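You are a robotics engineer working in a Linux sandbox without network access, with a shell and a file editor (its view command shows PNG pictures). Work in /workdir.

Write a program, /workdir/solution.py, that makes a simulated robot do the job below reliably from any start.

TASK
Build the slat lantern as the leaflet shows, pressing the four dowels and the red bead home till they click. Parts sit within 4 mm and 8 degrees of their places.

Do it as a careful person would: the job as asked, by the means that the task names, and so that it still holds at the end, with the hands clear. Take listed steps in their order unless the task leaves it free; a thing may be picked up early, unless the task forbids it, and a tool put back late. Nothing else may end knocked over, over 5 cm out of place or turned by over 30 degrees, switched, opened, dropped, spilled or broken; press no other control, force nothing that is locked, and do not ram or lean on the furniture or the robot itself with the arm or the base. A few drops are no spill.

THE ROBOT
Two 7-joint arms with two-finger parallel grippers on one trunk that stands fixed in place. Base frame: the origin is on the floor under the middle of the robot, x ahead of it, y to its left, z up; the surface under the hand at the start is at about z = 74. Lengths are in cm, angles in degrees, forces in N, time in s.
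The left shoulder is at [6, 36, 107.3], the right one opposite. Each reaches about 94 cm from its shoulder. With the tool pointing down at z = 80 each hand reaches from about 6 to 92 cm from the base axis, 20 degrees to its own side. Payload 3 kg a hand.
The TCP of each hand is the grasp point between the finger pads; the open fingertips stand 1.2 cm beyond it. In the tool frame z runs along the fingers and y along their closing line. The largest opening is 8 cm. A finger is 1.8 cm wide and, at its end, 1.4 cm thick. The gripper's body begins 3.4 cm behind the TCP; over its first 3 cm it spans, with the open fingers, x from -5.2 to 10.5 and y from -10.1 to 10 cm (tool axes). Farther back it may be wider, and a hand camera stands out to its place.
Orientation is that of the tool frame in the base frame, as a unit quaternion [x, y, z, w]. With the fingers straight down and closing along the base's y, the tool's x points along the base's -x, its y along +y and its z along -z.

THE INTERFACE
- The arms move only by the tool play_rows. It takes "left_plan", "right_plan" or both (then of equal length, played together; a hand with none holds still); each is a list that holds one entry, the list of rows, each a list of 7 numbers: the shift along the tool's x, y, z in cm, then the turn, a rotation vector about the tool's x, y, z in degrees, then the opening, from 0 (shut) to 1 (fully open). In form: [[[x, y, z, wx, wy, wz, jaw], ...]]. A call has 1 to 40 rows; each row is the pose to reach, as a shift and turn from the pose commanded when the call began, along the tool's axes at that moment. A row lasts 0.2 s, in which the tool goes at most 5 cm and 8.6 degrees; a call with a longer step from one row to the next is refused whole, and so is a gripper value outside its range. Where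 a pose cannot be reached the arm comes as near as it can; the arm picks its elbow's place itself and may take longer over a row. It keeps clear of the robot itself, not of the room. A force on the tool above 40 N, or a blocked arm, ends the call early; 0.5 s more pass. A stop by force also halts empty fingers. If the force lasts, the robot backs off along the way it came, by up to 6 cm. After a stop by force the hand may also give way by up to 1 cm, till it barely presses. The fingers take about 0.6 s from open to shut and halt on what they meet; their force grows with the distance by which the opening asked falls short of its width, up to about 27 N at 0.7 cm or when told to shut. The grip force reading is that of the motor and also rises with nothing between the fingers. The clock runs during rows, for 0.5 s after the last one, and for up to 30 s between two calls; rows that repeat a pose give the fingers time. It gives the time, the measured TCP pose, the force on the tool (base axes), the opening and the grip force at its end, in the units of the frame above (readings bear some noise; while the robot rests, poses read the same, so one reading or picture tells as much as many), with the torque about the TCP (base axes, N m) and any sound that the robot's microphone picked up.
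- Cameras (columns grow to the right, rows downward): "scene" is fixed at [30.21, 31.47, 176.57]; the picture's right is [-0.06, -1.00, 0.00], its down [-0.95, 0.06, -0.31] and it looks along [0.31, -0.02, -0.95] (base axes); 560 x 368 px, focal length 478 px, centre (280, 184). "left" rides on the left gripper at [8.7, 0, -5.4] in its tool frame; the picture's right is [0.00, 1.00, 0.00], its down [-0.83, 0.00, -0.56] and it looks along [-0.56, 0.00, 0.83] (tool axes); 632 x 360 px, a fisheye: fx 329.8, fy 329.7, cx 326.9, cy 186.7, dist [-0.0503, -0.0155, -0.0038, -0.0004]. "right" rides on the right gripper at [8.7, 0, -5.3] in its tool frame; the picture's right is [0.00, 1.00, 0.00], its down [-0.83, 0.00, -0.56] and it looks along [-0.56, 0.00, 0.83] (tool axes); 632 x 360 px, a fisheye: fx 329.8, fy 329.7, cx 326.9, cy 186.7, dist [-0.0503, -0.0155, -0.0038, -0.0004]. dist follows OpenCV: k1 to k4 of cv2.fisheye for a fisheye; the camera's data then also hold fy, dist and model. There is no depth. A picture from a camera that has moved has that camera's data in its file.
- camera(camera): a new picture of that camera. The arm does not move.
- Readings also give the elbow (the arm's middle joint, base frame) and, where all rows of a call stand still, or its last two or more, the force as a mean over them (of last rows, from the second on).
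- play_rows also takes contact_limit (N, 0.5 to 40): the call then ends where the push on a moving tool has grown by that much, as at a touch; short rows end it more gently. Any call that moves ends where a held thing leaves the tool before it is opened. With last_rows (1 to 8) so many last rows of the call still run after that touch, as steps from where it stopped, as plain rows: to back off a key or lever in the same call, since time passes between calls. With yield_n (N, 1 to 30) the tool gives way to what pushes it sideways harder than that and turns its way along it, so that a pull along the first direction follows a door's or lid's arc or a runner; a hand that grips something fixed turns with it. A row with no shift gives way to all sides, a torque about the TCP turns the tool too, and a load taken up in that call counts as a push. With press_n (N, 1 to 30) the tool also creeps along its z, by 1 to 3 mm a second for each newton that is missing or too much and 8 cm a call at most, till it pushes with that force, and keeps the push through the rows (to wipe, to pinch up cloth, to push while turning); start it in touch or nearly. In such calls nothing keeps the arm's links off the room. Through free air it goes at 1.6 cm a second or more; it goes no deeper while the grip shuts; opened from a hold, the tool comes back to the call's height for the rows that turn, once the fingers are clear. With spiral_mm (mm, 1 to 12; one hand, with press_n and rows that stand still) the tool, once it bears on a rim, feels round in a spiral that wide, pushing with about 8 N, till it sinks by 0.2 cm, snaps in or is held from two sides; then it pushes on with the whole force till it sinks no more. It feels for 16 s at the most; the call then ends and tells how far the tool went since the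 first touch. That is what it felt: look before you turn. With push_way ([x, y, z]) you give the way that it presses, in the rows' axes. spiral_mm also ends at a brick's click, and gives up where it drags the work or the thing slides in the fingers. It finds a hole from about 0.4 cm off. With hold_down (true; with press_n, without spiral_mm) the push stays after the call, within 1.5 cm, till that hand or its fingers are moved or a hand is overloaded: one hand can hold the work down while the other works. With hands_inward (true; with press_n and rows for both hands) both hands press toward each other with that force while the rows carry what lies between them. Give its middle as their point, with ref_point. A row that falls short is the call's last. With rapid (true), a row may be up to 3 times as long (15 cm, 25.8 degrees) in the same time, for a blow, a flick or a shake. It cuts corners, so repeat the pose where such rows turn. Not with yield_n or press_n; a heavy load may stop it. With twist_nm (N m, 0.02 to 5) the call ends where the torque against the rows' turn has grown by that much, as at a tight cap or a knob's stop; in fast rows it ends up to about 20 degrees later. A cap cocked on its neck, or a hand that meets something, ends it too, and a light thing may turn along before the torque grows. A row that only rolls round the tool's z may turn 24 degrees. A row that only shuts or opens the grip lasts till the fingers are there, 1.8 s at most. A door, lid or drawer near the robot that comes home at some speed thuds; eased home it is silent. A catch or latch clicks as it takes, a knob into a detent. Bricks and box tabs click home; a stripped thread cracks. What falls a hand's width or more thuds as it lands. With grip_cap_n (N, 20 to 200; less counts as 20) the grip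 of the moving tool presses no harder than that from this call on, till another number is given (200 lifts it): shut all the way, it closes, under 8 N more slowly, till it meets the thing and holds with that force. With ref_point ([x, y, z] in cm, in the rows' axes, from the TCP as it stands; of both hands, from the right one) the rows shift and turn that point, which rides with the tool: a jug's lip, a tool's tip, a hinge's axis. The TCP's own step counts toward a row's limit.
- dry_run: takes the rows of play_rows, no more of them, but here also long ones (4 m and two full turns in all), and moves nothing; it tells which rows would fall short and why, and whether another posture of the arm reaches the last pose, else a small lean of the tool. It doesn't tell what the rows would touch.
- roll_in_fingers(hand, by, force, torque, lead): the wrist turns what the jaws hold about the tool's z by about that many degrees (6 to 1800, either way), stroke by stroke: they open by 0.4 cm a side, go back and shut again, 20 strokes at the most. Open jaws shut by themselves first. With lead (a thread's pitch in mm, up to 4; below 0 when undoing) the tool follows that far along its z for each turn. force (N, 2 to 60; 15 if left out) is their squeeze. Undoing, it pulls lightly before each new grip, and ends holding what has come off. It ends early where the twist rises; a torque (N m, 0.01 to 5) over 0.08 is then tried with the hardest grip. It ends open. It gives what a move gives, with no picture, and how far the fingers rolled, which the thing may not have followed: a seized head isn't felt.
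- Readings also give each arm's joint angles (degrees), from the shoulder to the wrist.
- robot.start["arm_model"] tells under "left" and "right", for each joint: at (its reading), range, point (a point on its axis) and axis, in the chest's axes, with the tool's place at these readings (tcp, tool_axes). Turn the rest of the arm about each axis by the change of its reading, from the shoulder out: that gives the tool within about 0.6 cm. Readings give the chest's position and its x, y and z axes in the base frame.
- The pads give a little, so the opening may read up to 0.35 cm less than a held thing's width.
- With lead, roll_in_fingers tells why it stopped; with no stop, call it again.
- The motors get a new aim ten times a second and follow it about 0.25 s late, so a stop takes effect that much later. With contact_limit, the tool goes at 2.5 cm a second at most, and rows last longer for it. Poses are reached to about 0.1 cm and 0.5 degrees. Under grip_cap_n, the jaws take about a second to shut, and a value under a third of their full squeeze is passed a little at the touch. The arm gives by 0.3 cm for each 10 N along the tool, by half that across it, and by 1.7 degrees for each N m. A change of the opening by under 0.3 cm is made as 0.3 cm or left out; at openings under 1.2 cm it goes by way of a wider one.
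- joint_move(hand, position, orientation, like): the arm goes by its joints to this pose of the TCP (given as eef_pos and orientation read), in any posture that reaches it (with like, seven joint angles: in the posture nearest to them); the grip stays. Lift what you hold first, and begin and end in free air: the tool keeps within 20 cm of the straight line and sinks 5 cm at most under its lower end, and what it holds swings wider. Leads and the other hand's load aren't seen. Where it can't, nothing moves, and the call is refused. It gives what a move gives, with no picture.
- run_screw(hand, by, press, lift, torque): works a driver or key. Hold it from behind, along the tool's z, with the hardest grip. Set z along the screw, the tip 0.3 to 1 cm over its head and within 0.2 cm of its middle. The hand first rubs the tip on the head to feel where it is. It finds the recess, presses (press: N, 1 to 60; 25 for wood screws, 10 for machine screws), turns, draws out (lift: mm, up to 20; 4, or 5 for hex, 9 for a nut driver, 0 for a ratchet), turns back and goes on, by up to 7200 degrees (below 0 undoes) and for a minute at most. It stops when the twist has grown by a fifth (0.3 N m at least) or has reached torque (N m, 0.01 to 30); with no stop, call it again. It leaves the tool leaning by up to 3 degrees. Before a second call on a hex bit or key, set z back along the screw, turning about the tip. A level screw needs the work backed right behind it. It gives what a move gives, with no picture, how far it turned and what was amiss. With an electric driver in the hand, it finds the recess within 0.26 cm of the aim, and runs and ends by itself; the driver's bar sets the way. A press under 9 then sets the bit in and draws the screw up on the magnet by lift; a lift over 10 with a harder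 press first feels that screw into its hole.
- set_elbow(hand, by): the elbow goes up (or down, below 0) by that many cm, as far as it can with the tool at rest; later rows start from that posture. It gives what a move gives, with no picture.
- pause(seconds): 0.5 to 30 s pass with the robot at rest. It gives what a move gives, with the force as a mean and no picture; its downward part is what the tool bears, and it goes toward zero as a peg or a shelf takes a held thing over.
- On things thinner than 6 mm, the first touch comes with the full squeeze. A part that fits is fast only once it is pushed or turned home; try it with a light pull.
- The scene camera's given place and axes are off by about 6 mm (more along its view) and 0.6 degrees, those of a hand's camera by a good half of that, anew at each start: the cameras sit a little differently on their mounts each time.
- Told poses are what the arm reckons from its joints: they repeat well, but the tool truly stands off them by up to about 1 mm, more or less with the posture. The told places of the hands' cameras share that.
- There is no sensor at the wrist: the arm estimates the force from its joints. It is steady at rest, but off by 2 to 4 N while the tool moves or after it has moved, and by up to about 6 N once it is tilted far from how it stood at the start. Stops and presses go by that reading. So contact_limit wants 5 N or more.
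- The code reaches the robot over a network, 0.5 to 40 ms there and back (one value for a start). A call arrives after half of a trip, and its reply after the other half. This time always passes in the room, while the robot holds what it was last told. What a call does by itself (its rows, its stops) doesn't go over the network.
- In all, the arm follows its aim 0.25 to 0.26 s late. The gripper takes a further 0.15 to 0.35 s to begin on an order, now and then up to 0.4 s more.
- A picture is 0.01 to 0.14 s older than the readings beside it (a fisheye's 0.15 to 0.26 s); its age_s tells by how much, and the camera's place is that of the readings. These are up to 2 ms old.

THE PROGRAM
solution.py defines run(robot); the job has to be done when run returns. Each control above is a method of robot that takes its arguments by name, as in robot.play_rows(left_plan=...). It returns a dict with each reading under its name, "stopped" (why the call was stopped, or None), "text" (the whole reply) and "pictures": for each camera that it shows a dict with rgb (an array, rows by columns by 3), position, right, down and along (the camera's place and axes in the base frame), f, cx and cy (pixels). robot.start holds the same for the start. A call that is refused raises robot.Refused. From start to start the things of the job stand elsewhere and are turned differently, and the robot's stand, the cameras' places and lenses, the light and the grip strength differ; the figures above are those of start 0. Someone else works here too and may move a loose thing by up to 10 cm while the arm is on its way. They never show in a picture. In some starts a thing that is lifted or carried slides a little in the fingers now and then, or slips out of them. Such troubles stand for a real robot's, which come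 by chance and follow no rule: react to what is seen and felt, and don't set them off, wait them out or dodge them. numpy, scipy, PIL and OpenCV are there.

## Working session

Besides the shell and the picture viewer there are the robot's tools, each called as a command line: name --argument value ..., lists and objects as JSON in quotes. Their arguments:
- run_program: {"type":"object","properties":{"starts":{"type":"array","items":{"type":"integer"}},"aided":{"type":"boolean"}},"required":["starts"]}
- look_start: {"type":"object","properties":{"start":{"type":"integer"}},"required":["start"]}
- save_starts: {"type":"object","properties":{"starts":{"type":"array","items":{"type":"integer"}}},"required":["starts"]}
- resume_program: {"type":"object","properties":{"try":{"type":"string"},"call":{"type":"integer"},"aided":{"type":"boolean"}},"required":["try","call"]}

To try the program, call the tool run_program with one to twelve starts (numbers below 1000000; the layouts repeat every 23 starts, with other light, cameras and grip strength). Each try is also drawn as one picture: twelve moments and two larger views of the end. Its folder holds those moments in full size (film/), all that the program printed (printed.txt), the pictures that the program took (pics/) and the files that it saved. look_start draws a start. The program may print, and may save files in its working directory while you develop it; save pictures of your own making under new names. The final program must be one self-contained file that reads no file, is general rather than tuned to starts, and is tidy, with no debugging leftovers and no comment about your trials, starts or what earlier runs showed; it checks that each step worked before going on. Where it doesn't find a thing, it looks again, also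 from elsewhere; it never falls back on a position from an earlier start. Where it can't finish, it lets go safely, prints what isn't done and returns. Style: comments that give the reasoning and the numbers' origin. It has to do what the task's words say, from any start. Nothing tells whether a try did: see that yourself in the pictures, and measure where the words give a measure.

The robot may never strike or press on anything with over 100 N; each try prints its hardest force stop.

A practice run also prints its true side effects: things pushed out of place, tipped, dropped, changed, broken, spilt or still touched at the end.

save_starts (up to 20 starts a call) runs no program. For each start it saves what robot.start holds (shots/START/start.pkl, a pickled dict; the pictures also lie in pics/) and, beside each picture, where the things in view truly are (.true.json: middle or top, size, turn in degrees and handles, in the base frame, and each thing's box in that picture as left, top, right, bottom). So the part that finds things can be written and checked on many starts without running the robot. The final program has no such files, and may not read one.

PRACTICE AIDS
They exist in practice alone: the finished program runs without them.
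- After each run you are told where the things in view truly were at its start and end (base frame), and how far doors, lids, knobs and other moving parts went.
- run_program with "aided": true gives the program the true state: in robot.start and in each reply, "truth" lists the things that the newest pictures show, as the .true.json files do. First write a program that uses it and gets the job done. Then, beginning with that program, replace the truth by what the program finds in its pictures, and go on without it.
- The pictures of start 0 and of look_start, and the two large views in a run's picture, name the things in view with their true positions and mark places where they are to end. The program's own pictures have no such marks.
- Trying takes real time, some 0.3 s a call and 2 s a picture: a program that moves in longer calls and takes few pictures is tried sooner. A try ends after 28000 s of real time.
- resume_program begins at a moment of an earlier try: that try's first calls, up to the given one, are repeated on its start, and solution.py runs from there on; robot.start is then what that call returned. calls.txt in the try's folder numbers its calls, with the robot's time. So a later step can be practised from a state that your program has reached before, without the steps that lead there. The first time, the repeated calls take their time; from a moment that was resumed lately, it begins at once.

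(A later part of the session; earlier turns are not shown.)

```bash
cd /workdir; cat dev/parts/70_grips.py dev/parts/75_plan.py
```

```text
# ---------------------------------------------------------------------------------------------
# Grips and places
# ---------------------------------------------------------------------------------------------
# For each kind: its width between the fingers, and how high over its foot the fingertips stay.
# They have to clear the ring (tea light) and the plate (roof); shade and dowel are held at the top.
GRIPS = {"slat": (SLAT_WIDE, 0.3), "light": (2 * LIGHT_RADIUS, 0.8), "shade": (2 * SHADE_RADIUS, 4.2),
         "dowel": (2 * DOWEL_RADIUS, 7.6), "roof": (2 * KNOB_RADIUS, 0.9), "bead": (2 * BEAD_RADIUS, 0.3)}
PRESSED = ("dowel", "bead")
PAD = 0.45  # the point of the pads, beyond the TCP, that is put on the thing's axis
HOVER = 6.5  # a hand looks from this high over its grip; a whole slat is in view from there

Grip = namedtuple("Grip", "cost pose opening pitch offset")


def grips(thing, arm):
    """The ways in which an arm could reach and grip a thing, the plainest first.

    The closing line is always level. A pitch about it adds reach and takes the hand away from what
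    stands beside the thing; so does a grip off a slat's middle.
    """
    width, floor = GRIPS[thing.kind]
    bearing = heading(thing.pose.pos - arm.shoulder)
    if thing.kind == "slat":
        yaws, offsets = thing.pose.yaw + np.array([0, 180]), (0, -1, 1, -2, 2, -3, 3, -4, 4)
    else:
        yaws, offsets = bearing + np.arange(0, 360, 15), (0,)
    found = []
    for yaw, offset, pitch in itertools.product(yaws, offsets, (0, *range(-44, 45, 8))):
        lean = np.radians(abs(pitch))
        height = floor + (TIP - PAD) * np.cos(lean) + 0.9 * np.sin(lean)
        pose = tool(thing.pose.outward([offset, 0, height]), yaw, pitch) @ Pose([0, 0, -PAD])
        if arm.reaches(pose):
            cost = abs(pitch) / 12 + 0.8 * abs(offset) + abs(wrap(yaw - bearing)) / 70
            cost += max(0, 2 - arm.spare(pose)) / 2
            found += [Grip(cost + extra, pose, width + 2 * gap, pitch, offset)
                      for gap, extra in ((0.75, 0), (0.4, 0.4), (0.25, 1.5))]
    return sorted(found, key=lambda grip: grip.cost)


def touches(thing, arm, side):
    """The ways to put the shut fingertips on top of a flat part, in order to slide it.

    The hand is 20 cm wide along its closing line but thin across it, so that it gets to a slat that
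    lies too near to the wall to be gripped. A slat would roll over unless the fingertips bear on
    it near its trailing edge, which is on this side (1 or -1) of its y axis.
    """
    found = []
    for yaw, pitch in itertools.product(range(0, 360, 10), range(-32, 41, 8)):
        if thing.kind == "slat":
            covered = 1.4 * abs(np.cos(np.radians(yaw))) if pitch else 0.9
            spots = [(x, side * max(0.7 - covered, 0), SLAT_HIGH) for x in (0, -2, 2, -3.5, 3.5, -4.7, 4.7)]
        else:
            spots = [(x, y, ROOF_HIGH) for x, y in ((-4, 0), (4, 0), (0, -4), (0, 4))]
        for spot in spots:
            tips = tool(thing.pose.outward(spot), thing.pose.yaw + yaw, pitch)
            pose = tips @ Pose([-0.9 * np.sign(pitch), 0, -TIP])  # tilted, they bear with one edge
            if arm.reaches(pose):
                cost = abs(pitch) / 12 + abs(spot[0]) / 4 + abs(wrap(yaw, 90)) / 30
                found.append(Grip(cost, pose, 0.0, pitch, spot[0]))
    return sorted(found, key=lambda grip: grip.cost)


def held(thing, pose):
    """The thing in the frame of the tool that grips it, with its y axis along the closing line if it is round."""
    own = pose.inverse() @ thing.pose
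    if thing.is_round:
        own = frame(own.pos, own.rot[:, 2], cross(np.array([0, 1, 0]), own.rot[:, 2]))
    if thing.kind == "light":  # over the dark base its lower edge shows, while its top lies in shadow
        return Thing(thing.name, own, [Round([(0, LIGHT_RADIUS - 0.1), (0.1, LIGHT_RADIUS), (0.9, LIGHT_RADIUS)],
                                             "white"), post(LIGHT_RADIUS, 0.9, LIGHT_HIGH)])
    return Thing(thing.name, own)


def approach(pose):
    """The way to a grip, along the fingers; the thing is in the middle of the picture all along it."""
    return [pose @ Pose([0, 0, -HOVER * share]) for share in (1, 0.6, 0.3, 0)]


def lift_off(arm, pose):
    """The way up from a grip: straight, till a dowel is out of its hole, then as the reach allows."""
    return [pose.lifted(2.6), arm.drawn_in(pose.lifted(5))]


def places(name, done):
    """Where the next part of this name may go, in the base's frame; done lists the parts there."""
    kind, top = name.split()[-1], BASE_HIGH
    if kind == "dowel":
        spots = [standing(x, y, 0, top - DOWEL_SUNK) for x in (-HOLE, HOLE) for y in (-HOLE, HOLE)]
    elif kind == "slat":
        # The lowest pair lies along the base's grain, each further one across the one before.
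        layer = LAYERS.index(name.split()[0])
        spots = [standing(0, 0, 90 * layer, top + layer * SLAT_HIGH) @ Pose([0, y, 0]) for y in (-HOLE, HOLE)]
    else:
        top += {"roof": len(LAYERS) * SLAT_HIGH, "bead": len(LAYERS) * SLAT_HIGH + KNOB_TOP}.get(kind, 0)
        spots = [standing(0, 0, 0, top)]
    return [s for s in spots if not any(t.name == name and norm(t.place.pos - s.pos) < 3 for t in done)]


def turns_of(thing):
    """The turns about its axis that leave a thing looking the same."""
    step = 15 if thing.is_round else 90 if thing.kind in ("roof", "base") else 180
    return [Pose(rot=turn("z", yaw)) for yaw in range(0, 360, step)]


DOWEL_TOP = BASE_HIGH - DOWEL_SUNK + DOWEL_LONG


def entry(name):
    """How high over the base's foot a part is when it begins to engage, and when it is let go.

    A slat is let go on the dowels as soon as the inner finger comes to the shade's rim.
    """
    kind, seat = name.split()[-1], places(name, [])[0].pos[2]
    if kind == "slat":
        return DOWEL_TOP, BASE_HIGH + SHADE_HIGH
    return {"light": BASE_HIGH + RING_HIGH, "shade": BASE_HIGH + FLAME_TOP, "dowel": BASE_HIGH,
            "roof": DOWEL_TOP, "bead": seat + PIN_TOP - KNOB_TOP}[kind], seat


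def upright(pose):
    """The pose, stood straight by the shortest turn."""
    return Pose(pose.pos, from_vector(swing(pose.rot[:, 2], UP)) @ pose.rot)
# ---------------------------------------------------------------------------------------------
# Planning
# ---------------------------------------------------------------------------------------------
# A way to get at a thing. Its action is to "build" it in (the goal is a place on the base), to "shift"
# it (to a pose on the table) or to "slide" it (by a stroke); blockers have to be moved first.
Option = namedtuple("Option", "cost arm thing action grip goal blockers")


class Planner(Bench):
    """Chooses grips, places and what to move first."""

    @property
    def base(self):
        return self.named("base")[0]

    def lantern(self):
        """The room that the finished lantern takes."""
        return Thing("lantern", self.base.pose, [block(SLAT_LONG, SLAT_LONG, DOWEL_TOP)])

    def movable(self, things):
        return all(t in self.loose and t.kind in GRIPS for t in things)

    def blockers(self, arm, space, poses, width):
        """The parts in the way of these poses, or None if something is that can't be moved."""
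        found = set()
        for pose in poses:
            found |= self.in_way(arm, space, pose, width)
            if arm.spare(pose) < -0.5 or not self.movable(found):
                return None
        return found

    def best_place(self, arm, load, room=None):
        """The place on the lantern, turned as suits the hand, where a load can go; or None."""
        space, (engage, release) = self.space(), entry(load.name)
        opening = GRIPS[load.kind][0] + 0.8
        # The far places come first, so that the hand never has to lean over what it has built.
        spots = sorted(places(load.name, self.on(self.base)),
                       key=lambda s: -norm(self.base.pose.outward(s.pos) - arm.shoulder))
        for spot in spots:
            ends = [(spot @ t, self.base.pose @ spot @ t @ load.pose.inverse()) for t in turns_of(load)]
            for place, end in sorted(ends, key=lambda e: abs(arm.roll(e[1]) + ROLL_MIDDLE)):
                poses = [end.lifted(z - place.pos[2]) for z in (release, engage + 1.5)]
                if all(arm.reaches(p) and not self.in_way(arm, space, p, opening, room=room) for p in poses):
                    return place
        return None

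    def spots(self, thing):
        """Poses on the table where a thing would be easy for the left hand to take, the best first.

        Best are those in the middle of the front, with room for a finger all round.
        """
        space = self.space(without=[thing], also=[self.lantern()])
        parts, found = Space([t for t in self.things if t is not thing], []), []
        yaws = (0,) if thing.is_round else (0, 90)
        for x, y, yaw in itertools.product(np.arange(3, 30, 1.5), np.arange(-69, -8, 1.5), yaws):
            laid = thing.at(self.room.corner @ standing(x, y, yaw, 0))
            if self.room.on_table(laid.pose.outward(laid.bounds), 0.6).all() and not parts.touched(laid, 1.2):
                cost = abs(x - 10) + abs(y + 40) / 2 + yaw / 12 + 30 * len(parts.touched(laid, 2.4))
                found.append((cost + 100 * (norm(laid.pose.pos - thing.pose.pos) < 6), laid))
        for _, laid in sorted(found, key=lambda f: f[0]):
            if any(self.blockers(self.left, space, approach(g.pose), g.opening) == set()
                   for g in grips(laid, self.left)[:18] if g.cost < 3):
                yield laid.pose

    def free_spot(self, arm, load, spots):
        """The first of the spots, turned as suits the hand, where it can put the load down; or None."""
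        other, opening = self.other(arm), GRIPS[load.kind][0] + 0.8
        space = self.space(also=[HAND.at(other.rest), *other.limbs(other.rest)])
        for spot in spots:
            ends = [(spot @ t, spot @ t @ load.pose.inverse()) for t in turns_of(load)]
            for pose, end in sorted(ends, key=lambda e: abs(arm.roll(e[1]) + ROLL_MIDDLE)):
                poses = approach(end)[::-1] + [end.lifted(3)]
                if all(arm.reaches(p) and not self.in_way(arm, space, p, opening) for p in poses):
                    return pose
        return None

    def grip_options(self, thing, arm, action):
        """The options by a grip, up to the first that nothing is in the way of."""
        space, ends, tried, spots = self.space(), {}, [], None
        for grip in grips(thing, arm):
            if action == "build" and (abs(grip.offset) > 2 or grip.cost > 7):
                continue
            poses = approach(grip.pose)[::-1] + lift_off(arm, grip.pose)
            blockers = self.blockers(arm, space, poses, grip.opening)
            if blockers is None or thing in blockers or any(b <= blockers for b in tried):
                continue
            load = held(thing, grip.pose)
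            key = (grip.pitch, round(load.pose.pos[0], 1))
            if action == "shift" and spots is None:
                spots = list(itertools.islice(self.spots(thing), 40))
            if key not in ends:
                ends[key] = self.best_place(arm, load) if action == "build" else self.free_spot(arm, load, spots)
            if ends[key]:
                tried.append(blockers)
                yield Option(grip.cost + 5 * (action != "build"), arm, thing, action, grip, ends[key], blockers)
                if not blockers:
                    return

    def strokes(self, thing, arm):
        """Strokes that take a flat part to where it can be gripped, each with the parts in its way."""
        rest = self.space(without=[thing], also=[self.lantern()])
        for way in ((0, -1), (-1, -1), (-1, 0), (-1, 1), (0, 1)):
            way, swept, tried = unit(np.array([*way, 0])), set(), []
            for length in np.arange(1, 16):
                end = thing.at(thing.pose.shifted(way * length))
                swept |= rest.touched(end, 0.4) - {self.room.table}
                if not self.movable(swept) or not self.room.on_table(end.corners()).all():
                    break
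                # A part may lag behind the fingers, so a grip has to be free a little earlier, too.
                for grip in [g for g in grips(end, arm) if g.cost < 5][:40]:
                    poses = [grip.pose, grip.pose.shifted(-0.6 * way), approach(grip.pose)[0]]
                    blockers = self.blockers(arm, rest, poses, grip.opening)
                    if blockers is not None and not any(b <= swept | blockers for b in tried):
                        tried.append(swept | blockers)
                        yield way * length, swept | blockers
                if any(b <= swept for b in tried):
                    break

    def slide_options(self, thing, arm):
        """The options by sliding, for a slat or the roof."""
        rest, starts = self.space(without=[thing]), {}
        for side in (1, -1):
            checked = ((grip, self.blockers(arm, rest, approach(grip.pose)[::-1], 0))
                       for grip in touches(thing, arm, side))
            starts[side] = list(itertools.islice((c for c in checked if c[1] is not None), 30))
        for stroke, in_front in self.strokes(thing, arm) if starts[1] or starts[-1] else ():
            for grip, above in starts[-1 if stroke @ thing.pose.rot[:, 1] > 0 else 1]:
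                poses = [grip.pose.shifted(stroke * share) for share in (0.25, 0.5, 0.75, 1.1)]
                along = self.blockers(arm, rest, poses + [poses[-1].lifted(4)], 0)
                if along is not None and all(arm.reaches(p) for p in poses):
                    yield Option(5 + grip.cost + norm(stroke) / 4, arm, thing, "slide", grip, stroke,
                                 in_front | above | along)
                    if above | along <= in_front:
                        break

    def options(self, things, build):
        """The options for some things, the best first. The plain ones spare the search for others."""
        arms = (self.left, self.right)
        loose = [t for t in things if t in self.loose]
        searches = [
            (o for t in things if build for o in self.grip_options(t, self.left, "build")),
            (o for t in things if t not in loose for o in self.grip_options(t, self.right, "build")),
            (o for t in loose for o in self.grip_options(t, self.left, "shift")),
            (o for t in loose for o in self.grip_options(t, self.right, "shift")),
            (o for t in loose if t.kind in ("slat", "roof") for arm in arms for o in self.slide_options(t, arm))]
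        found = []
        for search in searches:
            found += search
            if any(not o.blockers for o in found):
                break
        return sorted(found, key=lambda o: o.cost + 8 * len(o.blockers))

    def first_move(self, things, build, waiting=frozenset(), known=None):
        """What to do first in order to get at one of the things, or None.

        waiting are the things that wait for these to be moved; known keeps the options found.
        """
        known = {} if known is None else known
        key = (tuple(things), build)
        if key not in known:
            known[key] = self.options(things, build)
        for option in known[key]:
            if not option.blockers:
                return option
            if option.blockers & waiting or len(waiting) >= 3:
                continue
            moves = [self.first_move([b], False, waiting | {option.thing}, known) for b in option.blockers]
            if all(moves):
                return min(moves, key=lambda move: move.cost)
        return None

    def hemmed_in(self, thing):
        """Whether a part lies so near to the base that the growing lantern would bar every grip."""
        if norm(thing.pose.pos - self.base.pose.pos) > 20 or thing.kind not in ("slat", "roof", "bead"):
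            return False
        space = self.space(without=self.seated, also=[self.lantern()])
        return all(self.blockers(self.left, space, approach(g.pose), g.opening) is None
                   for g in grips(thing, self.left) if g.cost < 5)
```

```bash
cd /workdir; cat dev/parts/80_hands.py dev/parts/85_seating.py dev/parts/90_job.py
```

```text
# ---------------------------------------------------------------------------------------------
# Handling parts
# ---------------------------------------------------------------------------------------------
def holds(arm, load):
    """Whether the opening is that of the load; the pads give by up to 0.35."""
    return -0.5 < arm.width - GRIPS[load.kind][0] < 0.25


class Handler(Planner):
    """Picks parts up, slides them and puts them down."""

    def refit(self, thing, view, reaches=(0.8, 0.4, 0.2)):
        """Fits a standing thing, and what stands out on it, to a new picture; tells if it is there."""
        before = thing.pose
        riders = [t for t in self.on(thing) if t.kind in RIDERS]
        score = fit(thing, [view], freedom_of(thing), self.scene(), reaches, riders)
        trace("refit", thing.name, score, thing.pose.pos - before.pos, wrap(thing.pose.yaw - before.yaw))  # DEV
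        if score < FOUND:
            thing.pose = before
        return score >= FOUND

    def look_over(self, arm, thing, own):
        """Looks at a thing from just above a grip, which is given in its frame; gives that grip's pose."""
        self.travel(arm, approach(thing.pose @ own)[0], then=[thing.pose @ own])
        view = self.look(arm)
        found = self.refit(getattr(thing, "holder", thing), view)
        snap("over " + thing.name, [view], [thing])  # DEV
        if not found:
            raise Trouble(f"the {thing.name} isn't where it was")
        return thing.pose @ own

    def descend(self, arm, pose, short=0.0):
        """Goes down along the fingers to a grip, or to a little short of it."""
        way = [*approach(pose)[:2], pose @ Pose([0, 0, -short])]
        stopped = arm.move(*way[1:], pace=0.5, settle=1, contact_limit=TOUCH)
        trace("down", stopped, arm.pose.pos - way[-1].pos, arm.force, arm.joints)  # DEV
        if not arm.pose.close_to(way[-1]):
            arm.move(way[0])
            raise Trouble("the fingers met something on their way down")

    def lower(self, arm, goal, pace=0.25, limit=7.0):
        """Goes down gently till it touches; gives how far short of the goal it ended."""
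        stopped = arm.move(goal, pace=pace, contact_limit=limit)
        trace("lower", stopped, arm.pose.pos - goal.pos, arm.force, arm.width)  # DEV
        return arm.pose.pos[2] - goal.pos[2]

    def pick(self, option):
        arm, thing, grip = option.arm, option.thing, option.grip
        arm.set_fingers(grip.opening)
        self.descend(arm, self.look_over(arm, thing, thing.pose.inverse() @ grip.pose))
        load = held(thing, arm.pose)
        load.pose.pos[1] = 0.0  # the fingers draw it to their middle
        arm.set_fingers(0, grip_cap_n=20 if thing.kind == "shade" else 200)
        trace("gripped", thing.name, arm.width, arm.force, load.pose)  # DEV
        if not holds(arm, load):
            self.let_go(arm, grip.opening)
            raise Trouble(f"the fingers missed the {thing.name}")
        (self.loose if thing in self.loose else self.seated).remove(thing)
        arm.load = load
        stopped = arm.move(*lift_off(arm, arm.pose), pace=1.2)
        trace("lifted", stopped, arm.width, arm.force)  # DEV
        self.check_grip(arm)

    @staticmethod
    def check_grip(arm):
        if not holds(arm, arm.load):
            raise Trouble(f"the {arm.load.name} has slipped out of the fingers")

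    @staticmethod
    def let_go(arm, opening):
        """Opens the fingers and draws them back along themselves."""
        arm.load = None
        arm.set_fingers(opening)
        arm.move(arm.drawn_in(approach(arm.pose)[0]), pace=2, settle=2)

    def see_load(self, arm, views):
        """Finds how the load sits in the fingers. The pads leave it free in their own plane only."""
        self.check_grip(arm)
        load = arm.carried()
        freedom = (1, 0.1, 1, 0.6, 8, 0 if load.is_round else 3 if load.kind == "roof" else 0.6)
        score = fit(load, views, freedom, self.things, (1.0, 0.5, 0.25, 0.15))
        trace("load", load.name, score, arm.carried().pose.inverse() @ load.pose)  # DEV
        if score < 0.3:
            raise Trouble(f"the {load.name} isn't seen as it should sit in the fingers")
        arm.load = load.at(arm.pose.inverse() @ load.pose)

    def put_down(self, arm, spot):
        """Stands the load on the table."""
        self.travel(arm, (spot @ arm.load.pose.inverse()).lifted(3))
        view = self.look(arm)
        self.see_load(arm, [view])
        snap("put " + arm.load.name, [view], [arm.carried(), arm.load.at(spot)])  # DEV
        end = spot @ arm.load.pose.inverse()
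        arm.move(end.lifted(3), pace=1)
        if self.lower(arm, end.lifted(-0.4)) > 1.0:
            arm.move(end.lifted(3), pace=1)
            raise Trouble(f"something is in the way of the {arm.load.name}")
        self.check_grip(arm)
        thing = Thing(arm.load.name, spot)
        self.loose.append(thing)
        self.let_go(arm, GRIPS[thing.kind][0] + 0.8)
        if not self.refit(thing, self.look(arm)):
            raise Trouble(f"the {thing.name} hasn't stayed where it was put")

    def slide(self, option):
        """Drags a flat part along the table under the fingertips, 3 cm at a time, and looks in between."""
        arm, thing = option.arm, option.thing
        own, way = thing.pose.inverse() @ option.grip.pose, unit(option.goal)
        goal = thing.pose.pos + option.goal
        arm.set_fingers(0)
        for _ in range(int(norm(option.goal) / 2) + 3):
            pose = self.look_over(arm, thing, own)
            rest = (goal - thing.pose.pos) @ way
            if rest < 0.3:
                return
            self.descend(arm, pose, short=0.6)
            if self.lower(arm, pose.lifted(-0.5), pace=0.1, limit=5.0) < 0.1:
                arm.move(approach(pose)[0])
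                raise Trouble(f"the fingertips missed the {thing.name}")
            # 0.12 cm deeper makes 4 N more. The part lags behind the fingers by about a tenth.
            pressed, bite = arm.pose.lifted(-0.12), min(rest / 0.9, 3.0) * way
            stopped = arm.move(pressed, pressed.shifted(bite), pace=0.4)
            trace("drag", stopped, bite, arm.force)  # DEV
            thing.pose = thing.pose.shifted(0.9 * (arm.pose.pos - pressed.pos) * [1, 1, 0])
            arm.move(arm.pose.lifted(1), arm.drawn_in(approach(arm.pose)[0]), pace=2)
# ---------------------------------------------------------------------------------------------
# Putting parts on the lantern
# ---------------------------------------------------------------------------------------------
# Where a part doesn't go in as aimed, it is tried again a little to each side.
FEELS = [(0, 0, 0), (0, 0, 0), (0.25, 0, 0), (-0.25, 0, 0), (0, 0.25, 0), (0, -0.25, 0)]


class Fitter(Handler):
    """Lines parts up with the lantern, lowers them into their places and presses them home."""

    def post_witness(self, arm):
        """Puts the other hand where it sees the load from the side; tells whether that could be done."""
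        witness, target = self.other(arm), arm.carried().middle
        side = heading(arm.pose.rot[:, 1])
        side += 180 * (np.sin(np.radians(side)) * witness.sign > 0)
        for swerve, far, high in itertools.product((0, -20, 20, -35, 35), (24, 29), (17, 22)):
            place = target * [1, 1, 0] + UP * (TABLE + high) - far * turn("z", side + swerve)[:, 0]
            spot = tool(place, side + swerve, 14)
            if self.route(witness, spot):
                witness.set_fingers(8)
                self.travel(witness, spot)
                return True
        return False

    def register(self, view):
        """Ties a view to the base as the other camera sees it, so that their errors drop out."""
        view.told, grey = view.pose, view.camera.grey
        view.camera = Camera()
        view.camera.grey = grey
        marks = [self.base, *(t for t in self.on(self.base) if t.kind in RIDERS)]
        for reach in (0.6, 0.3):
            edges = [Edges(t, view, reach, self.scene()) for t in marks]
            adjust(edges, {}, [view.camera])
        trace("register", agreement(edges), view.camera.mount)  # DEV
        return view

    def see_both(self, arm, witnessed):
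        """Finds the base and the load. Both are seen in one picture, and so alike in error."""
        views = [self.look(arm)]
        if not self.refit(self.base, views[0]):
            snap("nobase", views, [self.base, *self.on(self.base)])  # DEV
            raise Trouble("the base isn't where it was")
        if witnessed:
            views.append(self.register(self.look(self.other(arm))))
        self.see_load(arm, views)
        snap("aim " + arm.load.name, views, [arm.carried(), self.base, *self.on(self.base)])  # DEV

    def over(self, arm, place, height):
        """The tool's pose that holds the load over a place on the base, with its foot at a height."""
        return (self.base.pose @ place).lifted(height - place.pos[2]) @ arm.load.pose.inverse()

    def aim(self, arm, place, witnessed):
        """Lines the load up just over its place."""
        for _ in range(4):
            self.see_both(arm, witnessed)
            goal = self.over(arm, place, entry(arm.load.name)[0] + 0.8)
            trace("aim", goal.pos - arm.pose.pos, to_vector(goal.rot @ arm.pose.rot.T), arm.joints)  # DEV
            if arm.pose.close_to(goal):
                return
            self.travel(arm, goal)
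        raise Trouble(f"the {arm.load.name} can't be lined up")

    def press(self, arm, force, **options):
        """Pushes straight down; tells whether that gave a click."""
        arm.clicked = False
        way = [float(v) for v in -arm.pose.rot[2]]
        stopped = arm.play([arm.pose] * 8, press_n=force, push_way=way, **options)
        trace("press", force, options, stopped, arm.clicked, arm.pose.pos, arm.force, arm.load and self.base.pose.inverse() @ arm.carried().pose)  # DEV
        return arm.clicked

    def insert(self, arm, place, feel, witnessed):
        """Lowers the load into its place, aiming off by feel; tells whether it went in."""
        kind, (engage, release) = arm.load.kind, entry(arm.load.name)

        def at(height):
            return self.over(arm, place, height).shifted(feel)

        arm.clicked = False
        arm.move(at(engage + 0.6), pace=0.5, contact_limit=TOUCH)
        self.lower(arm, at(release if kind == "slat" else release - 0.3))
        short = arm.pose.pos[2] - at(release).pos[2]
        if arm.load.is_round and short < engage - release + 0.4 and not arm.clicked:
            # The round seats have as little as 0.1 cm of play, so a part may come to bear on the rim.
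            if kind in PRESSED or short > 0.2:
                self.press(arm, 30 if kind in PRESSED else 10, spiral_mm=3)
            short = arm.pose.pos[2] - at(release).pos[2]
        if arm.clicked or kind in ("light", "shade"):
            return arm.clicked or short < 0.3
        if short > (engage - release - 0.3 if kind in PRESSED else 0.45):
            return False
        # The part may have given way in the fingers instead, so a picture has to confirm it.
        self.see_both(arm, witnessed)
        foot = place.inverse() @ self.base.pose.inverse() @ arm.carried().pose
        trace("in", foot, foot.tilt)  # DEV
        deepest = engage - 0.3 if kind in PRESSED else release + 0.45
        return norm(foot.pos[:2]) < 0.5 and place.pos[2] + foot.pos[2] < deepest and foot.tilt < 5

    def seat(self, arm):
        """Puts the load in its place on the lantern; gives the part as it sits there."""
        name, kind = arm.load.name, arm.load.kind
        place = self.best_place(arm, arm.load) or self.best_place(arm, arm.load, room=0.1)
        if place is None:
            raise Trouble(f"the {name} can't be put in as it is held")
        self.travel(arm, self.over(arm, place, entry(name)[0] + 0.8))
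        witnessed = kind in PRESSED and self.post_witness(arm)
        for feel in FEELS:
            self.aim(arm, place, witnessed)
            start = arm.pose
            if self.insert(arm, place, feel, witnessed):
                break
            arm.move(start, pace=1, settle=2)
        else:
            raise Trouble(f"the {name} doesn't go in")
        part = Seated(name, self.base, place)
        part.home = arm.clicked or kind not in PRESSED
        self.seated.append(part)
        self.let_go(arm, GRIPS[kind][0] + 0.8)
        return part

    def press_home(self, part):
        """Presses a dowel or the bead on its top with the shut fingertips, till it clicks."""
        arm = self.left
        top = part.pose.outward([0, 0, part.high[2] + TIP])
        bearing = heading(top - arm.shoulder)
        arm.set_fingers(0)
        for yaw in sorted(range(0, 360, 15), key=lambda yaw: abs(wrap(yaw - bearing))):
            pose = tool(top, yaw)
            if arm.reaches(pose) and not self.in_way(arm, self.space(arm, without=[part]), pose, 0.0):
                break
        else:
            raise Trouble(f"the top of the {part.name} can't be reached")
        pose = self.look_over(arm, part, part.pose.inverse() @ pose)
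        self.descend(arm, pose, short=2.0)
        self.lower(arm, pose.lifted(-0.3))
        self.press(arm, 30)
        for _ in range(8):  # beyond the 30 N of a press, by 4 N at a time
            if arm.clicked or arm.move(arm.pose.lifted(-0.12), pace=0.1):
                break
            trace("push", arm.pose.pos - pose.pos, arm.force)  # DEV
        part.home = arm.clicked
        arm.move(approach(pose)[0], pace=2, settle=2)

    def sits_right(self, part, views):
        """Whether a part is seen in its place. It has about 0.15 cm of play there."""
        twin = Thing(part.name, part.pose)
        freedom = (0.1, 0.1, 0, 0, 0, 0 if part.is_round else 1.0)
        score = fit(twin, views, freedom, [t for t in self.scene() if t is not part], (0.35, 0.2))
        off = part.pose.inverse() @ twin.pose
        trace("sits", part.name, score, off)  # DEV
        snap("sits " + part.name, views, [twin])  # DEV
        return score >= FOUND and norm(off.pos) < 0.4
# ---------------------------------------------------------------------------------------------
# The job
# ---------------------------------------------------------------------------------------------
STEPS = ("tea light", "shade", "dowel", *(colour + " slat" for colour in LAYERS), "roof", "bead")
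MOST_MOVES, MOST_TROUBLES = 90, 14


class Builder(Fitter):
    """Works through the leaflet, and takes stock anew whenever something has gone amiss."""

    def open_steps(self):
        return [name for name in STEPS if places(name, self.on(self.base))]

    def next_option(self, name):
        # What the lantern would hem in is taken away while there is still room over the base.
        hemmed = [t for t in self.loose if name == "shade" and self.hemmed_in(t)]
        parts = [t for t in self.things if t.name == name and t not in self.on(self.base)]
        if not parts:
            raise Trouble(f"no {name} is to be found")
        option = (hemmed and self.first_move(hemmed, False)) or self.first_move(parts, True)
        if not option:
            raise Trouble(f"there is no way to get at the {name}")
        return option

    def advance(self, name):
        """Makes one move toward putting in a part of this name."""
        keep(self)  # DEV
        option = self.next_option(name)
        arm = option.arm
        trace("=====", name, ":", option.action, option.thing.name, arm.side, option.thing.pose.pos, option.grip.pitch, option.grip.offset, option.grip.opening, option.goal)  # DEV
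        self.park(self.other(arm))
        if option.action == "slide":
            return self.slide(option)
        self.pick(option)
        if option.action == "shift":
            return self.put_down(arm, option.goal)
        part = self.seat(arm)
        if not part.home:
            self.press_home(part)
        view = self.look(arm)
        self.refit(self.base, view)
        if not self.sits_right(part, [view]):
            trace("DOUBT", part.name)  # DEV

    def recover(self):
        """Frees the hands and takes stock."""
        for arm in (self.left, self.right):
            if arm.load and not holds(arm, arm.load):
                arm.load = None
                arm.set_fingers(4)
        self.resurvey()
        for arm in (self.left, self.right):
            if arm.load:
                spot = self.free_spot(arm, arm.load, self.spots(arm.carried()))
                if spot:
                    self.put_down(arm, spot)

    def build(self):
        troubles, amiss = 0, False
        for _ in range(MOST_MOVES):
            try:
                if amiss:
                    self.recover()
                amiss = False
                if not self.open_steps():
                    return
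                self.advance(self.open_steps()[0])
            except Trouble as trouble:
                print(trouble)
                trace("TROUBLE", trouble)  # DEV
                troubles, amiss = troubles + 1, True
                if troubles > DEV_TROUBLES:  # DEV
                    return  # DEV
                if troubles > MOST_TROUBLES:
                    return


def run(robot):
    robot = Spy(robot)  # DEV
    builder = Builder(robot)
    if not resumed(builder):  # DEV
        builder.survey()
    builder.build()
    for arm in (builder.left, builder.right):
        builder.park(arm)
    print("open:", builder.open_steps())
```

```bash
cd /workdir; cat dev/trace.py dev/tr.sh dev/build.sh dev/sub.py dev/plan_test.py dev/plan_all.sh dev/lib.py; ls dev/exp
```

```text
import pickle as _pickle, time as _time
np.set_printoptions(precision=2, suppress=True, linewidth=200)
_log = []
_calls = [0]
def trace(*a):
    def f(x):
        if isinstance(x, Pose): return f"({x.pos[0]:.2f},{x.pos[1]:.2f},{x.pos[2]:.2f} r{np.round(to_vector(x.rot),1)})"
        if isinstance(x, (float, np.floating)): return f"{x:.2f}"
        return str(x)
    with open("trace.txt", "a") as o: o.write(f"[{_calls[0]}] " + " ".join(f(x) for x in a) + "\n")
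def snap(tag, views, things):
    ims = []
    for v in views:
        im = cv2.resize(v.rgb.astype(np.uint8), None, fx=1.5, fy=1.5, interpolation=cv2.INTER_CUBIC)
        for t in things:
            for s in t.solids:
                p, n = outline(s, t.pose, v, 4); P = t.pose.outward(p)
                if len(P):
                    for u in v.project(P[v.shows(P)]): cv2.circle(im, tuple(int(k) for k in ((u + .5) * 1.5 - .5).round()), 0, (0, 255, 255), -1)
        ims.append(im[::-1, ::-1])
    cv2.imwrite(f"s{_calls[0]:04d}_{tag.replace(' ', '_')}.jpg", np.hstack(ims)[..., ::-1], [1, 92])
def keep(b):
    _pickle.dump(dict(calls=_calls[0], mounts=[(a.camera.mount, a.camera.grey, a.jaw) for a in (b.left, b.right)], room=(b.room.corner.pos, b.room.foot.pos),
        loose=[(t.name, t.pose.pos, t.pose.rot) for t in b.loose], seated=[(t.name, t.holder.name, t.place.pos, t.place.rot) for t in b.seated]), open(f"state{_calls[0]:04d}.pkl", "wb"))
def restore(b, path):
    d = _pickle.load(open(path, "rb")); _calls[0] = d["calls"]
    for a, (m, g, j) in zip((b.left, b.right), d["mounts"]): a.camera.mount, a.camera.grey, a.jaw = m, g, j
    b.room = Room(Pose(d["room"][0]), Pose(d["room"][1]))
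    b.loose = [Thing(n, Pose(p, r)) for n, p, r in d["loose"]]
    b.seated = [Seated(n, b.named(h)[0], Pose(p, r)) for n, h, p, r in d["seated"]]
class Spy:
    def __init__(s, r): s._r = r; s.start = r.start; s.Refused = r.Refused
    def __getattr__(s, n):
        def call(**k):
            _calls[0] += 1
            r = getattr(s._r, n)(**k)
            with open("replies.txt", "a") as o: o.write(f"[{_calls[0]}] {n} { {a: b for a, b in k.items() if 'plan' not in a} }\n{r['text']}\n")
            return r
        return call
DEV_TROUBLES = 3
RESUME = None
def resumed(b):
    if RESUME: restore(b, RESUME)
    return RESUME
#!/bin/bash
# tr.sh RUN [grep pattern]
sed 's/; the commanded pose now.*got//; s/the force on the tool changed by as much as was asked/touch/; s/stopped in row \([0-9]*\) (\(left\|right\) hand):/stop@\1/' /workdir/runs/$1*/trace.txt | grep -E "${2:-.}" | cut -c1-${3:-260}
#!/bin/bash
# build.sh [extra files]   dev build;   build.sh final   strips the DEV lines
cd /workdir; : > solution.py
first=1; extra="$@"; [ "$1" = final ] && extra=""
for f in dev/parts/*.py $extra; do [ $first = 1 ] || printf '\n\n' >> solution.py; first=0; cat $f >> solution.py; done
if [ "$1" = final ]; then sed -i '/# DEV$/d' solution.py; else printf '\n\n' >> solution.py; cat dev/trace.py >> solution.py; fi
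python3 -m py_compile solution.py && wc -l solution.py
def sub(p,*prs):
    import glob
    p=glob.glob('/workdir/dev/parts/'+p+'*')[0];s=open(p).read()
    for a,b in zip(prs[::2],prs[1::2]):
        assert s.count(a)==1,(p,a,s.count(a));s=s.replace(a,b)
    open(p,'w').write(s)
def cut(p,a,b,new):
    """replace from a (inclusive) to b (exclusive; None = end)"""
    import glob
    p=glob.glob('/workdir/dev/parts/'+p+'*')[0];s=open(p).read()
    assert s.count(a)==1,(p,a,s.count(a));i=s.index(a);j=len(s) if b is None else s.index(b,i+1)
    open(p,'w').write(s[:i]+new+s[j:])
import sys,time; sys.path.insert(0,'/workdir/dev')
from lib import *
class R: pass
LEAF={3:(84,19.2),14:(84,17.3)}
def walk(arm,way,pace=2.5):
    n=0
    for st in way:
        if isinstance(st,Pose):
            for p in arm.line(arm.pose,st,pace)+[st]: arm.joints=arm.linkage.follow(arm.joints,p)
            arm.pose=st
        else: arm.joints=st;n+=1
    return n
def setup(s):
    r=R();r.start=pickle.load(open(f'/workdir/shots/{s}/start.pkl','rb'))
    P=Planner(r);o=offset(s);f=LEAF.get(s,(83.4,16))
    P.room=Room(standing(51.95,51.75+o),standing(f[0],f[1]+o))
    P.loose=[t for t in truethings(s) if t.name!='dowel'];rack=Thing('rack',standing(79.5,-6.5+o,90));P.loose.append(rack)
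    P.seated=[Seated('dowel',rack,Pose([k*4,0,.4])) for k in(-1.5,-.5,.5,1.5)]
    for c in SURV:
        if c%23==s: P.loose+=[Thing(n,Pose(p,r)) for n,p,r in pickle.load(open(f'/workdir/dev/cal/cal{c}.pkl','rb'))[1] if n=='bead']
    walk(P.right,[P.right.rest]);walk(P.left,[tool([56,22,105],0,8)])
    for arm in (P.left,P.right):
        for x,y,z,yaw,pitch in LOOKOUTS[arm.side]:
            if go(P,arm,arm.drawn_in(P.room.corner@tool([x,y,z],yaw,pitch)))=='!': print('no lookout',arm.side,x,y)
        go(P,arm,arm.rest)
    return P
def go(P,arm,goal,then=()):
    w=P.route(arm,goal,then)
    if not w: walk(arm,[goal]);return '!'
    return '~'*walk(arm,w)
def act(P,things,build,log):
    o=P.first_move(things,build)
    if o is None: log.append(f'NONE({things[0].name}@{[tuple(t.pose.pos[:2].round(1).tolist()) for t in things]})');raise Trouble
    t=o.thing;A=o.arm;tag=f'{t.name[0]+t.name.split()[-1][0]}{"R" if A is P.right else ""}'+(f'p{o.grip.pitch}' if o.grip.pitch else '')+(f'o{o.grip.offset}' if o.grip.offset else '')
    B=P.other(A)
    if not B.pose.close_to(B.rest): tag+=go(P,B,B.rest).replace('!','!park')
    A.width=o.grip.opening
    tag+=go(P,A,approach(o.grip.pose)[0],[o.grip.pose]).replace('!','!route');walk(A,[o.grip.pose])
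    if o.action=='slide':
        e=o.grip.pose.shifted(o.goal);walk(A,[e,approach(e)[0]])
        t.pose=t.pose.shifted(o.goal);log.append(f'SLIDE{o.goal[:2].round().astype(int)}:{tag}');return False
    load=held(t,o.grip.pose);A.width=GRIPS[t.kind][0]
    (P.loose if t in P.loose else P.seated).remove(t)
    walk(A,lift_off(A,o.grip.pose));A.load=load
    try:
        if o.action=='shift':
            p=o.goal;e=p@load.pose.inverse()
            tag+=go(P,A,e.lifted(3)).replace('!','!carry');walk(A,[e,approach(e)[0]])
            t.pose=p;P.loose.append(t);log.append('SHIFT:'+tag);return False
        pl=o.goal;e=P.base.pose@pl@load.pose.inverse()
        tag+=go(P,A,e.lifted(entry(t.name)[0]+0.8-pl.pos[2])).replace('!','!carry');e=e.lifted(entry(t.name)[1]-pl.pos[2]);walk(A,[e,A.drawn_in(approach(e)[0])])
        P.seated.append(Seated(t.name,P.base,pl));log.append(tag if tag[2:] else '.');return True
    finally: A.load=None
if __name__=='__main__':
  for s in [int(a) for a in sys.argv[1:]]:
    t0=time.time();P=setup(s);log=[]
    for name in ['tea light','shade']+['dowel']*4+[c+' slat' for c in LAYERS for _ in(0,1)]+['roof','bead']:
        try:
            for k in range(8*(name=='shade')):
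                H=[t for t in P.loose if P.hemmed_in(t)]
                if not H: break
                log.append('hem')
                try: act(P,H,False,log)
                except Trouble: break
            for k in range(12):
                T=[t for t in P.things if t.name==name and t not in P.on(P.base)]
                if not T or act(P,T,True,log): break
            else: log.append('LOOP');break
        except Trouble:
            if name not in('tea light','green slat'): break
            P.loose.remove(T[0])
    print(s,f'{time.time()-t0:.0f}s',' '.join(log),flush=True)
#!/bin/bash
cd /workdir; L="${@:-$(seq 0 22)}"
echo $L | tr ' ' '\n' | OMP_NUM_THREADS=1 xargs -P2 -I{} sh -c 'timeout 200 python3 dev/plan_test.py {} 2>&1 | tail -3 | grep . || echo {} TIMEOUT' | sort -n | sed 's/ddp12 ddp20 ddp28 ddp36/D4/'
import glob,sys
sys.path.insert(0,'/workdir/dev')
for _f in sorted(glob.glob('/workdir/dev/parts/*.py')): exec(compile(open(_f).read(),_f,'exec'))
from data import truth,offset,SURV,pics
from PIL import Image
np.set_printoptions(precision=3,suppress=True,linewidth=200)
NOM=Pose([8.66,0,-5.29],np.array([[0,1,0],[-0.8272,0,-0.5619],[-0.5619,0,0.8272]]).T)
def mkview(c,cams,width=8):
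    v=View(c,cams[c['side']]); tool=v.told@NOM.inverse()
    v.hands=[fingers(width,0.2).at(tool)]; v.file=c['file']; return v
def truethings(s):
    out=[]
    for t in truth(s):
        n=t['name'].replace('lantern ','').replace('battery ','').replace('cut bottle ','')
        out.append(Thing(n,standing(t['centre'][0],t['centre'][1],t['yaw'],t['foot_top_z'][0])))
    return out
def draw(view,things,k=2,edges=(),others=()):
    im=cv2.resize(view.rgb.astype(np.uint8),None,fx=k,fy=k,interpolation=cv2.INTER_CUBIC)
    for t in things:
        for s in t.solids:
            p,n=outline(s,t.pose,view,3);P=t.pose.outward(p);P=P[view.shows(P,[o for o in others if o is not t])]
            for u in view.project(P): cv2.circle(im,tuple(((u+.5)*k-.5).round().astype(int)),0 if k<2 else 1,(0,255,255),-1)
    for e in edges:
        if e.view is view:
            for u in e.pixels: cv2.circle(im,tuple(((u+.5)*k-.5).round().astype(int)),1,(255,0,255),-1)
    return im
def crop(view,im,P,k,r=100):
    u=((view.project(P)+.5)*k).astype(int);im=np.pad(im,((r,r),(r,r),(0,0)));u=np.clip(u,0,[im.shape[1]-2*r,im.shape[0]-2*r]);return im[u[1]:u[1]+2*r,u[0]:u[0]+2*r]
def sheet(ims,cols,path='/workdir/v/a.png',rot=True):
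    ims=[i[::-1,::-1] if rot else i for i in ims];h=max(i.shape[0] for i in ims);w=max(i.shape[1] for i in ims)
    W=np.zeros((h*((len(ims)+cols-1)//cols),w*cols,3),np.uint8)
    for k,i in enumerate(ims): W[k//cols*h:k//cols*h+i.shape[0],k%cols*w:k%cols*w+i.shape[1]]=i
    Image.fromarray(W).save(path)
import pickle
def calibrated(s):
    m,T=pickle.load(open(f'/workdir/dev/cal/cal{s}.pkl','rb'))
    cams={'left':Camera(),'right':Camera()}
    for k in cams: cams[k].mount=m[k]
    return cams,[mkview(c,cams) for c in pics(f'007_start{s}')],[Thing(n,Pose(p,r)) for n,p,r in T]
def rect(v,pose,hx,hy,res):
    X,Y=np.meshgrid(np.arange(-hx,hx,1/res),np.arange(-hy,hy,1/res))
    return sample(v.rgb,v.project(pose.outward(np.stack([X,Y,0*X],-1)))).astype(np.uint8).copy()
def side(v,p,hx,z0,z1,res,grid=1,yaw=None):
    """vertical plane through p facing the camera, with a cm grid"""
    d=np.array(p,float)-v.pose.pos;a=heading(d)-90 if yaw is None else yaw;u=turn('z',a)[:,0]
    X,Z=np.meshgrid(np.arange(-hx,hx,1/res),np.arange(z1,z0,-1/res))
    im=sample(v.rgb,v.project(np.array(p,float)+X[...,None]*u+Z[...,None]*UP)).astype(np.uint8).copy()
    for x in np.arange(-int(hx),hx,grid): im[::4,int(round((x+hx)*res))%im.shape[1]]=(0,255,255)
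    for z in np.arange(0,z1,grid): im[int(round((z1-z)*res))%im.shape[0],::4]=(0,255,255)
    return im
def vray(v,uv):
    d=(np.array(uv,float)-v.centre)/v.focal;td=norm(d);th=td
    for _ in range(20): th=td/np.polyval([*v.lens[::-1],1],th*th)
    return v.pose.rot@np.r_[np.sin(th)*d/td,np.cos(th)]
def vtri(obs):
    A=np.zeros((3,3));b=np.zeros(3)
    for v,uv in obs:
        d=vray(v,uv);M=np.eye(3)-np.outer(d,d);A+=M;b+=M@v.pose.pos
    return np.linalg.solve(A,b)
def vonz(v,uv,z):
    d=vray(v,uv);return v.pose.pos+d*(z-v.pose.pos[2])/d[2]
import json,os
def ld(f):
    c=json.load(open(f[:-4]+'.json'));c['rgb']=np.array(Image.open(f).convert('RGB'));c['file']=f;c['side']='left' if 'left' in os.path.basename(f) else 'right';return c
def state(path):
    st=pickle.load(open(path,'rb'));cams={'left':Camera(),'right':Camera()}
    for k,m in zip(cams,st['mounts']): cams[k].mount,cams[k].grey=m[0],m[1]
    return st,cams
def runpics(run,side='*'): return sorted(glob.glob(f'/workdir/runs/{run}/pics/*_{side}.png'))
e1.py
e2.py
e3.py
e4.py
survey0.py
```

```bash
cd /workdir; for s in 2 5; do echo "#### $s"; dev/tr.sh 018_start$s '=====|TROUBLE|posture|DOUBT|gone|again|missing|drag|press|lifted' 170 | tail -60; done
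```

```text
#### 2
[25] ===== tea light : build tea light left [78.24  6.51 74.  ] 4 0 5.26 (0.00,0.00,2.40 r[  -0.   -0. -105.])
[30] TROUBLE the tea light isn't where it was
[52] gone tea light [78.24  6.51 74.  ] 0.00
[52] again tea light [72.92  4.61 74.  ]
[52] missing [] []
[52] ===== tea light : build tea light left [72.92  4.61 74.  ] -4 0 5.26 (0.00,0.00,2.40 r[  -0.   -0. -105.])
[60] lifted None 3.53 [0.8 0.  0.3]
[68] ===== shade : shift orange slat left [75.97 32.48 74.  ] 0 2 2.30 (59.50,23.20,74.00 r[0. 0. 0.])
[75] lifted None 1.75 [ 0.   0.  -0.5]
[83] ===== shade : shift blue slat left [75.82 28.94 74.  ] 0 -2 3.30 (55.00,12.70,74.00 r[ 0.  0. 90.])
[89] lifted None 1.75 [ 0.1  0.1 -0.5]
[97] ===== shade : build shade left [65.58  2.   74.  ] 0 0 7.30 (0.00,0.00,2.40 r[  -0.   -0. -105.])
[103] lifted None 5.88 [ 0.2  0.  -1.7]
[110] ===== dowel : build dowel left [79.39 -0.45 74.4 ] 12 0 2.30 (-4.30,-4.30,0.95 r[  -0.   -0. -105.])
[116] lifted None 0.80 [ 0.9 -0.9 -1.9]
[125] press 30 {'spiral_mm': 3} stop@8 it sank and bears again, or is held from two sides; the commanded pose is now the measured one True [78.73 13.89 83.91] [ 0.2 -0.2 
[128] ===== dowel : build dowel left [79.45 -4.52 74.4 ] 20 0 2.30 (4.30,-4.30,0.95 r[  -0.   -0. -105.])
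[135] lifted None 0.80 [ 0.6 -1.  -2.3]
[144] press 30 {'spiral_mm': 3} None False [78.55 22.61 84.05] [-0.5  0.8  6.7] (4.41,-4.63,0.94 r[   0.    -0.  -105.7])
[148] TROUBLE the base isn't where it was
[166] gone base [74.35 18.32 74.  ] 0.01
[166] gone blue slat [61.29 32.23 74.  ] 0.39
[166] gone orange slat [59.47 22.99 74.  ] 0.33
[166] gone blue slat [54.95 12.6  74.  ] 0.38
[166] missing ['base', 'blue slat', 'orange slat', 'blue slat'] []
#### 5
[25] ===== tea light : build tea light left [72.34 -8.41 74.  ] 12 0 5.26 (0.00,0.00,2.40 r[  -0.   -0. -105.])
[33] lifted None 3.52 [ 1.6  0.3 -1.1]
[41] ===== shade : build shade left [70.72  0.97 74.  ] 0 0 7.30 (0.00,0.00,2.40 r[  -0.   -0. -105.])
[47] lifted None 5.89 [ 1.   1.3 -1.3]
[56] ===== dowel : build dowel left [79.39 -0.42 74.4 ] 12 0 2.30 (-4.30,-4.30,0.95 r[  -0.   -0. -105.])
[62] lifted None 0.80 [ 0.5  0.9 -1.9]
[71] press 30 {'spiral_mm': 3} None False [75.5  11.12 84.02] [-1.  -0.7  6.6] (-4.19,-4.32,1.01 r[  -0.5    0.2 -105.6])
[81] press 30 {} None True [76.19 10.69 86.21] [ 0.8  1.4 30.1] None
[83] ===== dowel : build dowel left [79.32 -4.38 74.4 ] 20 0 2.30 (4.30,-4.30,0.95 r[  -0.   -0. -105.])
[90] lifted None 0.80 [ 1.5  1.5 -1.8]
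[99] press 30 {'spiral_mm': 3} None False [76.3  19.62 84.09] [-1.5  1.6  6.4] (4.38,-4.62,1.00 r[  -0.     0.4 -105.6])
[109] press 30 {} None True [76.64 19.36 86.29] [-1.3  1.8 29.2] None
[111] ===== dowel : build dowel left [79.32 -8.34 74.4 ] 28 0 2.30 (-4.30,4.30,0.95 r[  -0.   -0. -105.])
[118] lifted None 0.77 [ 1.8  1.2 -1.6]
[127] press 30 {'spiral_mm': 3} None False [67.2  11.54 84.3 ] [-2.5 -0.3  5.3] (-4.17,4.22,1.02 r[  -0.1    0.4 -105.9])
[137] press 30 {} stop@5 the force on the tool passed its limit at 40 N (the readings are from after the stop); the commanded pose is now the measured one True [67.64 11.
[139] ===== dowel : build dowel left [ 79.35 -12.33  74.4 ] 36 0 2.30 (4.30,4.30,0.95 r[  -0.   -0. -105.])
[147] lifted None 0.70 [ 0.6  1.5 -1.7]
[156] press 30 {'spiral_mm': 3} None False [67.24 20.04 84.25] [3.1 1.2 5.7] (4.13,4.44,0.95 r[  -0.2   -0.4 -104.9])
[163] posture [  0.8  18.3  17.1 134.3  21.3  -8.1 -25.8] [ 0.18  0.09 -0.07  0.1   0.47 -0.45 -0.47] [ 23.39  33.3  134.79]
[168] press 30 {} None True [68.21 19.88 86.23] [ 0.7  1.  29.9] None
[170] ===== red slat : build red slat left [61.36 42.58 74.  ] 0 0 2.60 (0.00,-4.30,2.40 r[  0.   0. 180.])
[178] lifted None 1.76 [ 1.3  1.  -0.4]
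[186] ===== red slat : shift green slat left [74.63 42.77 74.  ] 0 0 3.30 (66.80,-3.70,74.00 r[0. 0. 0.])
[193] lifted None 1.76 [ 1.   1.4 -0.9]
[201] ===== red slat : slide red slat left [78.81 48.4  74.  ] 0 0 0.00 [ 0. -5.  0.]
[208] drag None [ 0. -3.  0.] [1.8 1.3 0.3]
[211] TROUBLE the red slat isn't where it was
[225] posture [-52.7  -6.   72.2 122.2   6.7  59.6  16.1] [ 4.9   1.14 -4.6   0.23 -1.36 -0.26  1.06] [ 11.81  30.59 138.98]
[235] gone red slat [78.76 45.64 74.  ] 0.00
[235] again red slat [78.85 47.82 74.  ]
[235] missing [] []
[235] ===== red slat : slide red slat left [78.85 47.82 74.  ] 0 0 0.00 [ 0. -5.  0.]
[237] posture [-61.3 -25.1  60.9 137.4  25.7  58.2 -17.1] [ 3.06  2.45 -2.5   0.25 -2.89 -1.15  2.12] [  7.6   23.98 137.58]
[244] drag None [ 0. -3.  0.] [0.4 1.5 4.3]
[247] TROUBLE the red slat isn't where it was
[251] posture [-80.3 -10.7  79.1 128.6  12.8  53.6  -8.6] [ 2.53  2.44 -2.09  0.12 -2.88 -0.52  2.15] [ 13.2   30.39 138.59]
[263] posture [-93.8 -35.5 115.8  97.5  33.9  68.9  -1.9] [ 0.57 -0.51 -0.89  0.13  0.86  0.24 -0.55] [ 14.79  15.31 130.91]
[273] gone red slat [78.83 45.02 74.  ] 0.00
[273] again red slat [78.83 46.6  74.  ]
[273] missing [] []
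[273] ===== red slat : slide red slat left [78.83 46.6  74.  ] 0 0 0.00 [ 0. -3.  0.]
[281] drag None [ 0. -3.  0.] [ 1.5  0.9 -0.6]
[284] TROUBLE the red slat isn't where it was
[306] gone red slat [78.79 43.88 74.  ] 0.00
[306] again red slat [78.81 45.89 74.  ]
[306] missing [] []
[306] ===== red slat : slide red slat left [78.81 45.89 74.  ] 0 0 0.00 [ 0. -3.  0.]
[308] posture [-95.5  17.  111.8 131.6 -19.1  56.2  23.7] [ 3.23  2.03 -2.92 -0.16 -2.37  0.61  1.82] [ 13.01  42.99 138.4 ]
[315] drag None [ 0. -3.  0.] [ 1.4  0.5 -0.4]
[318] TROUBLE the red slat isn't where it was
```

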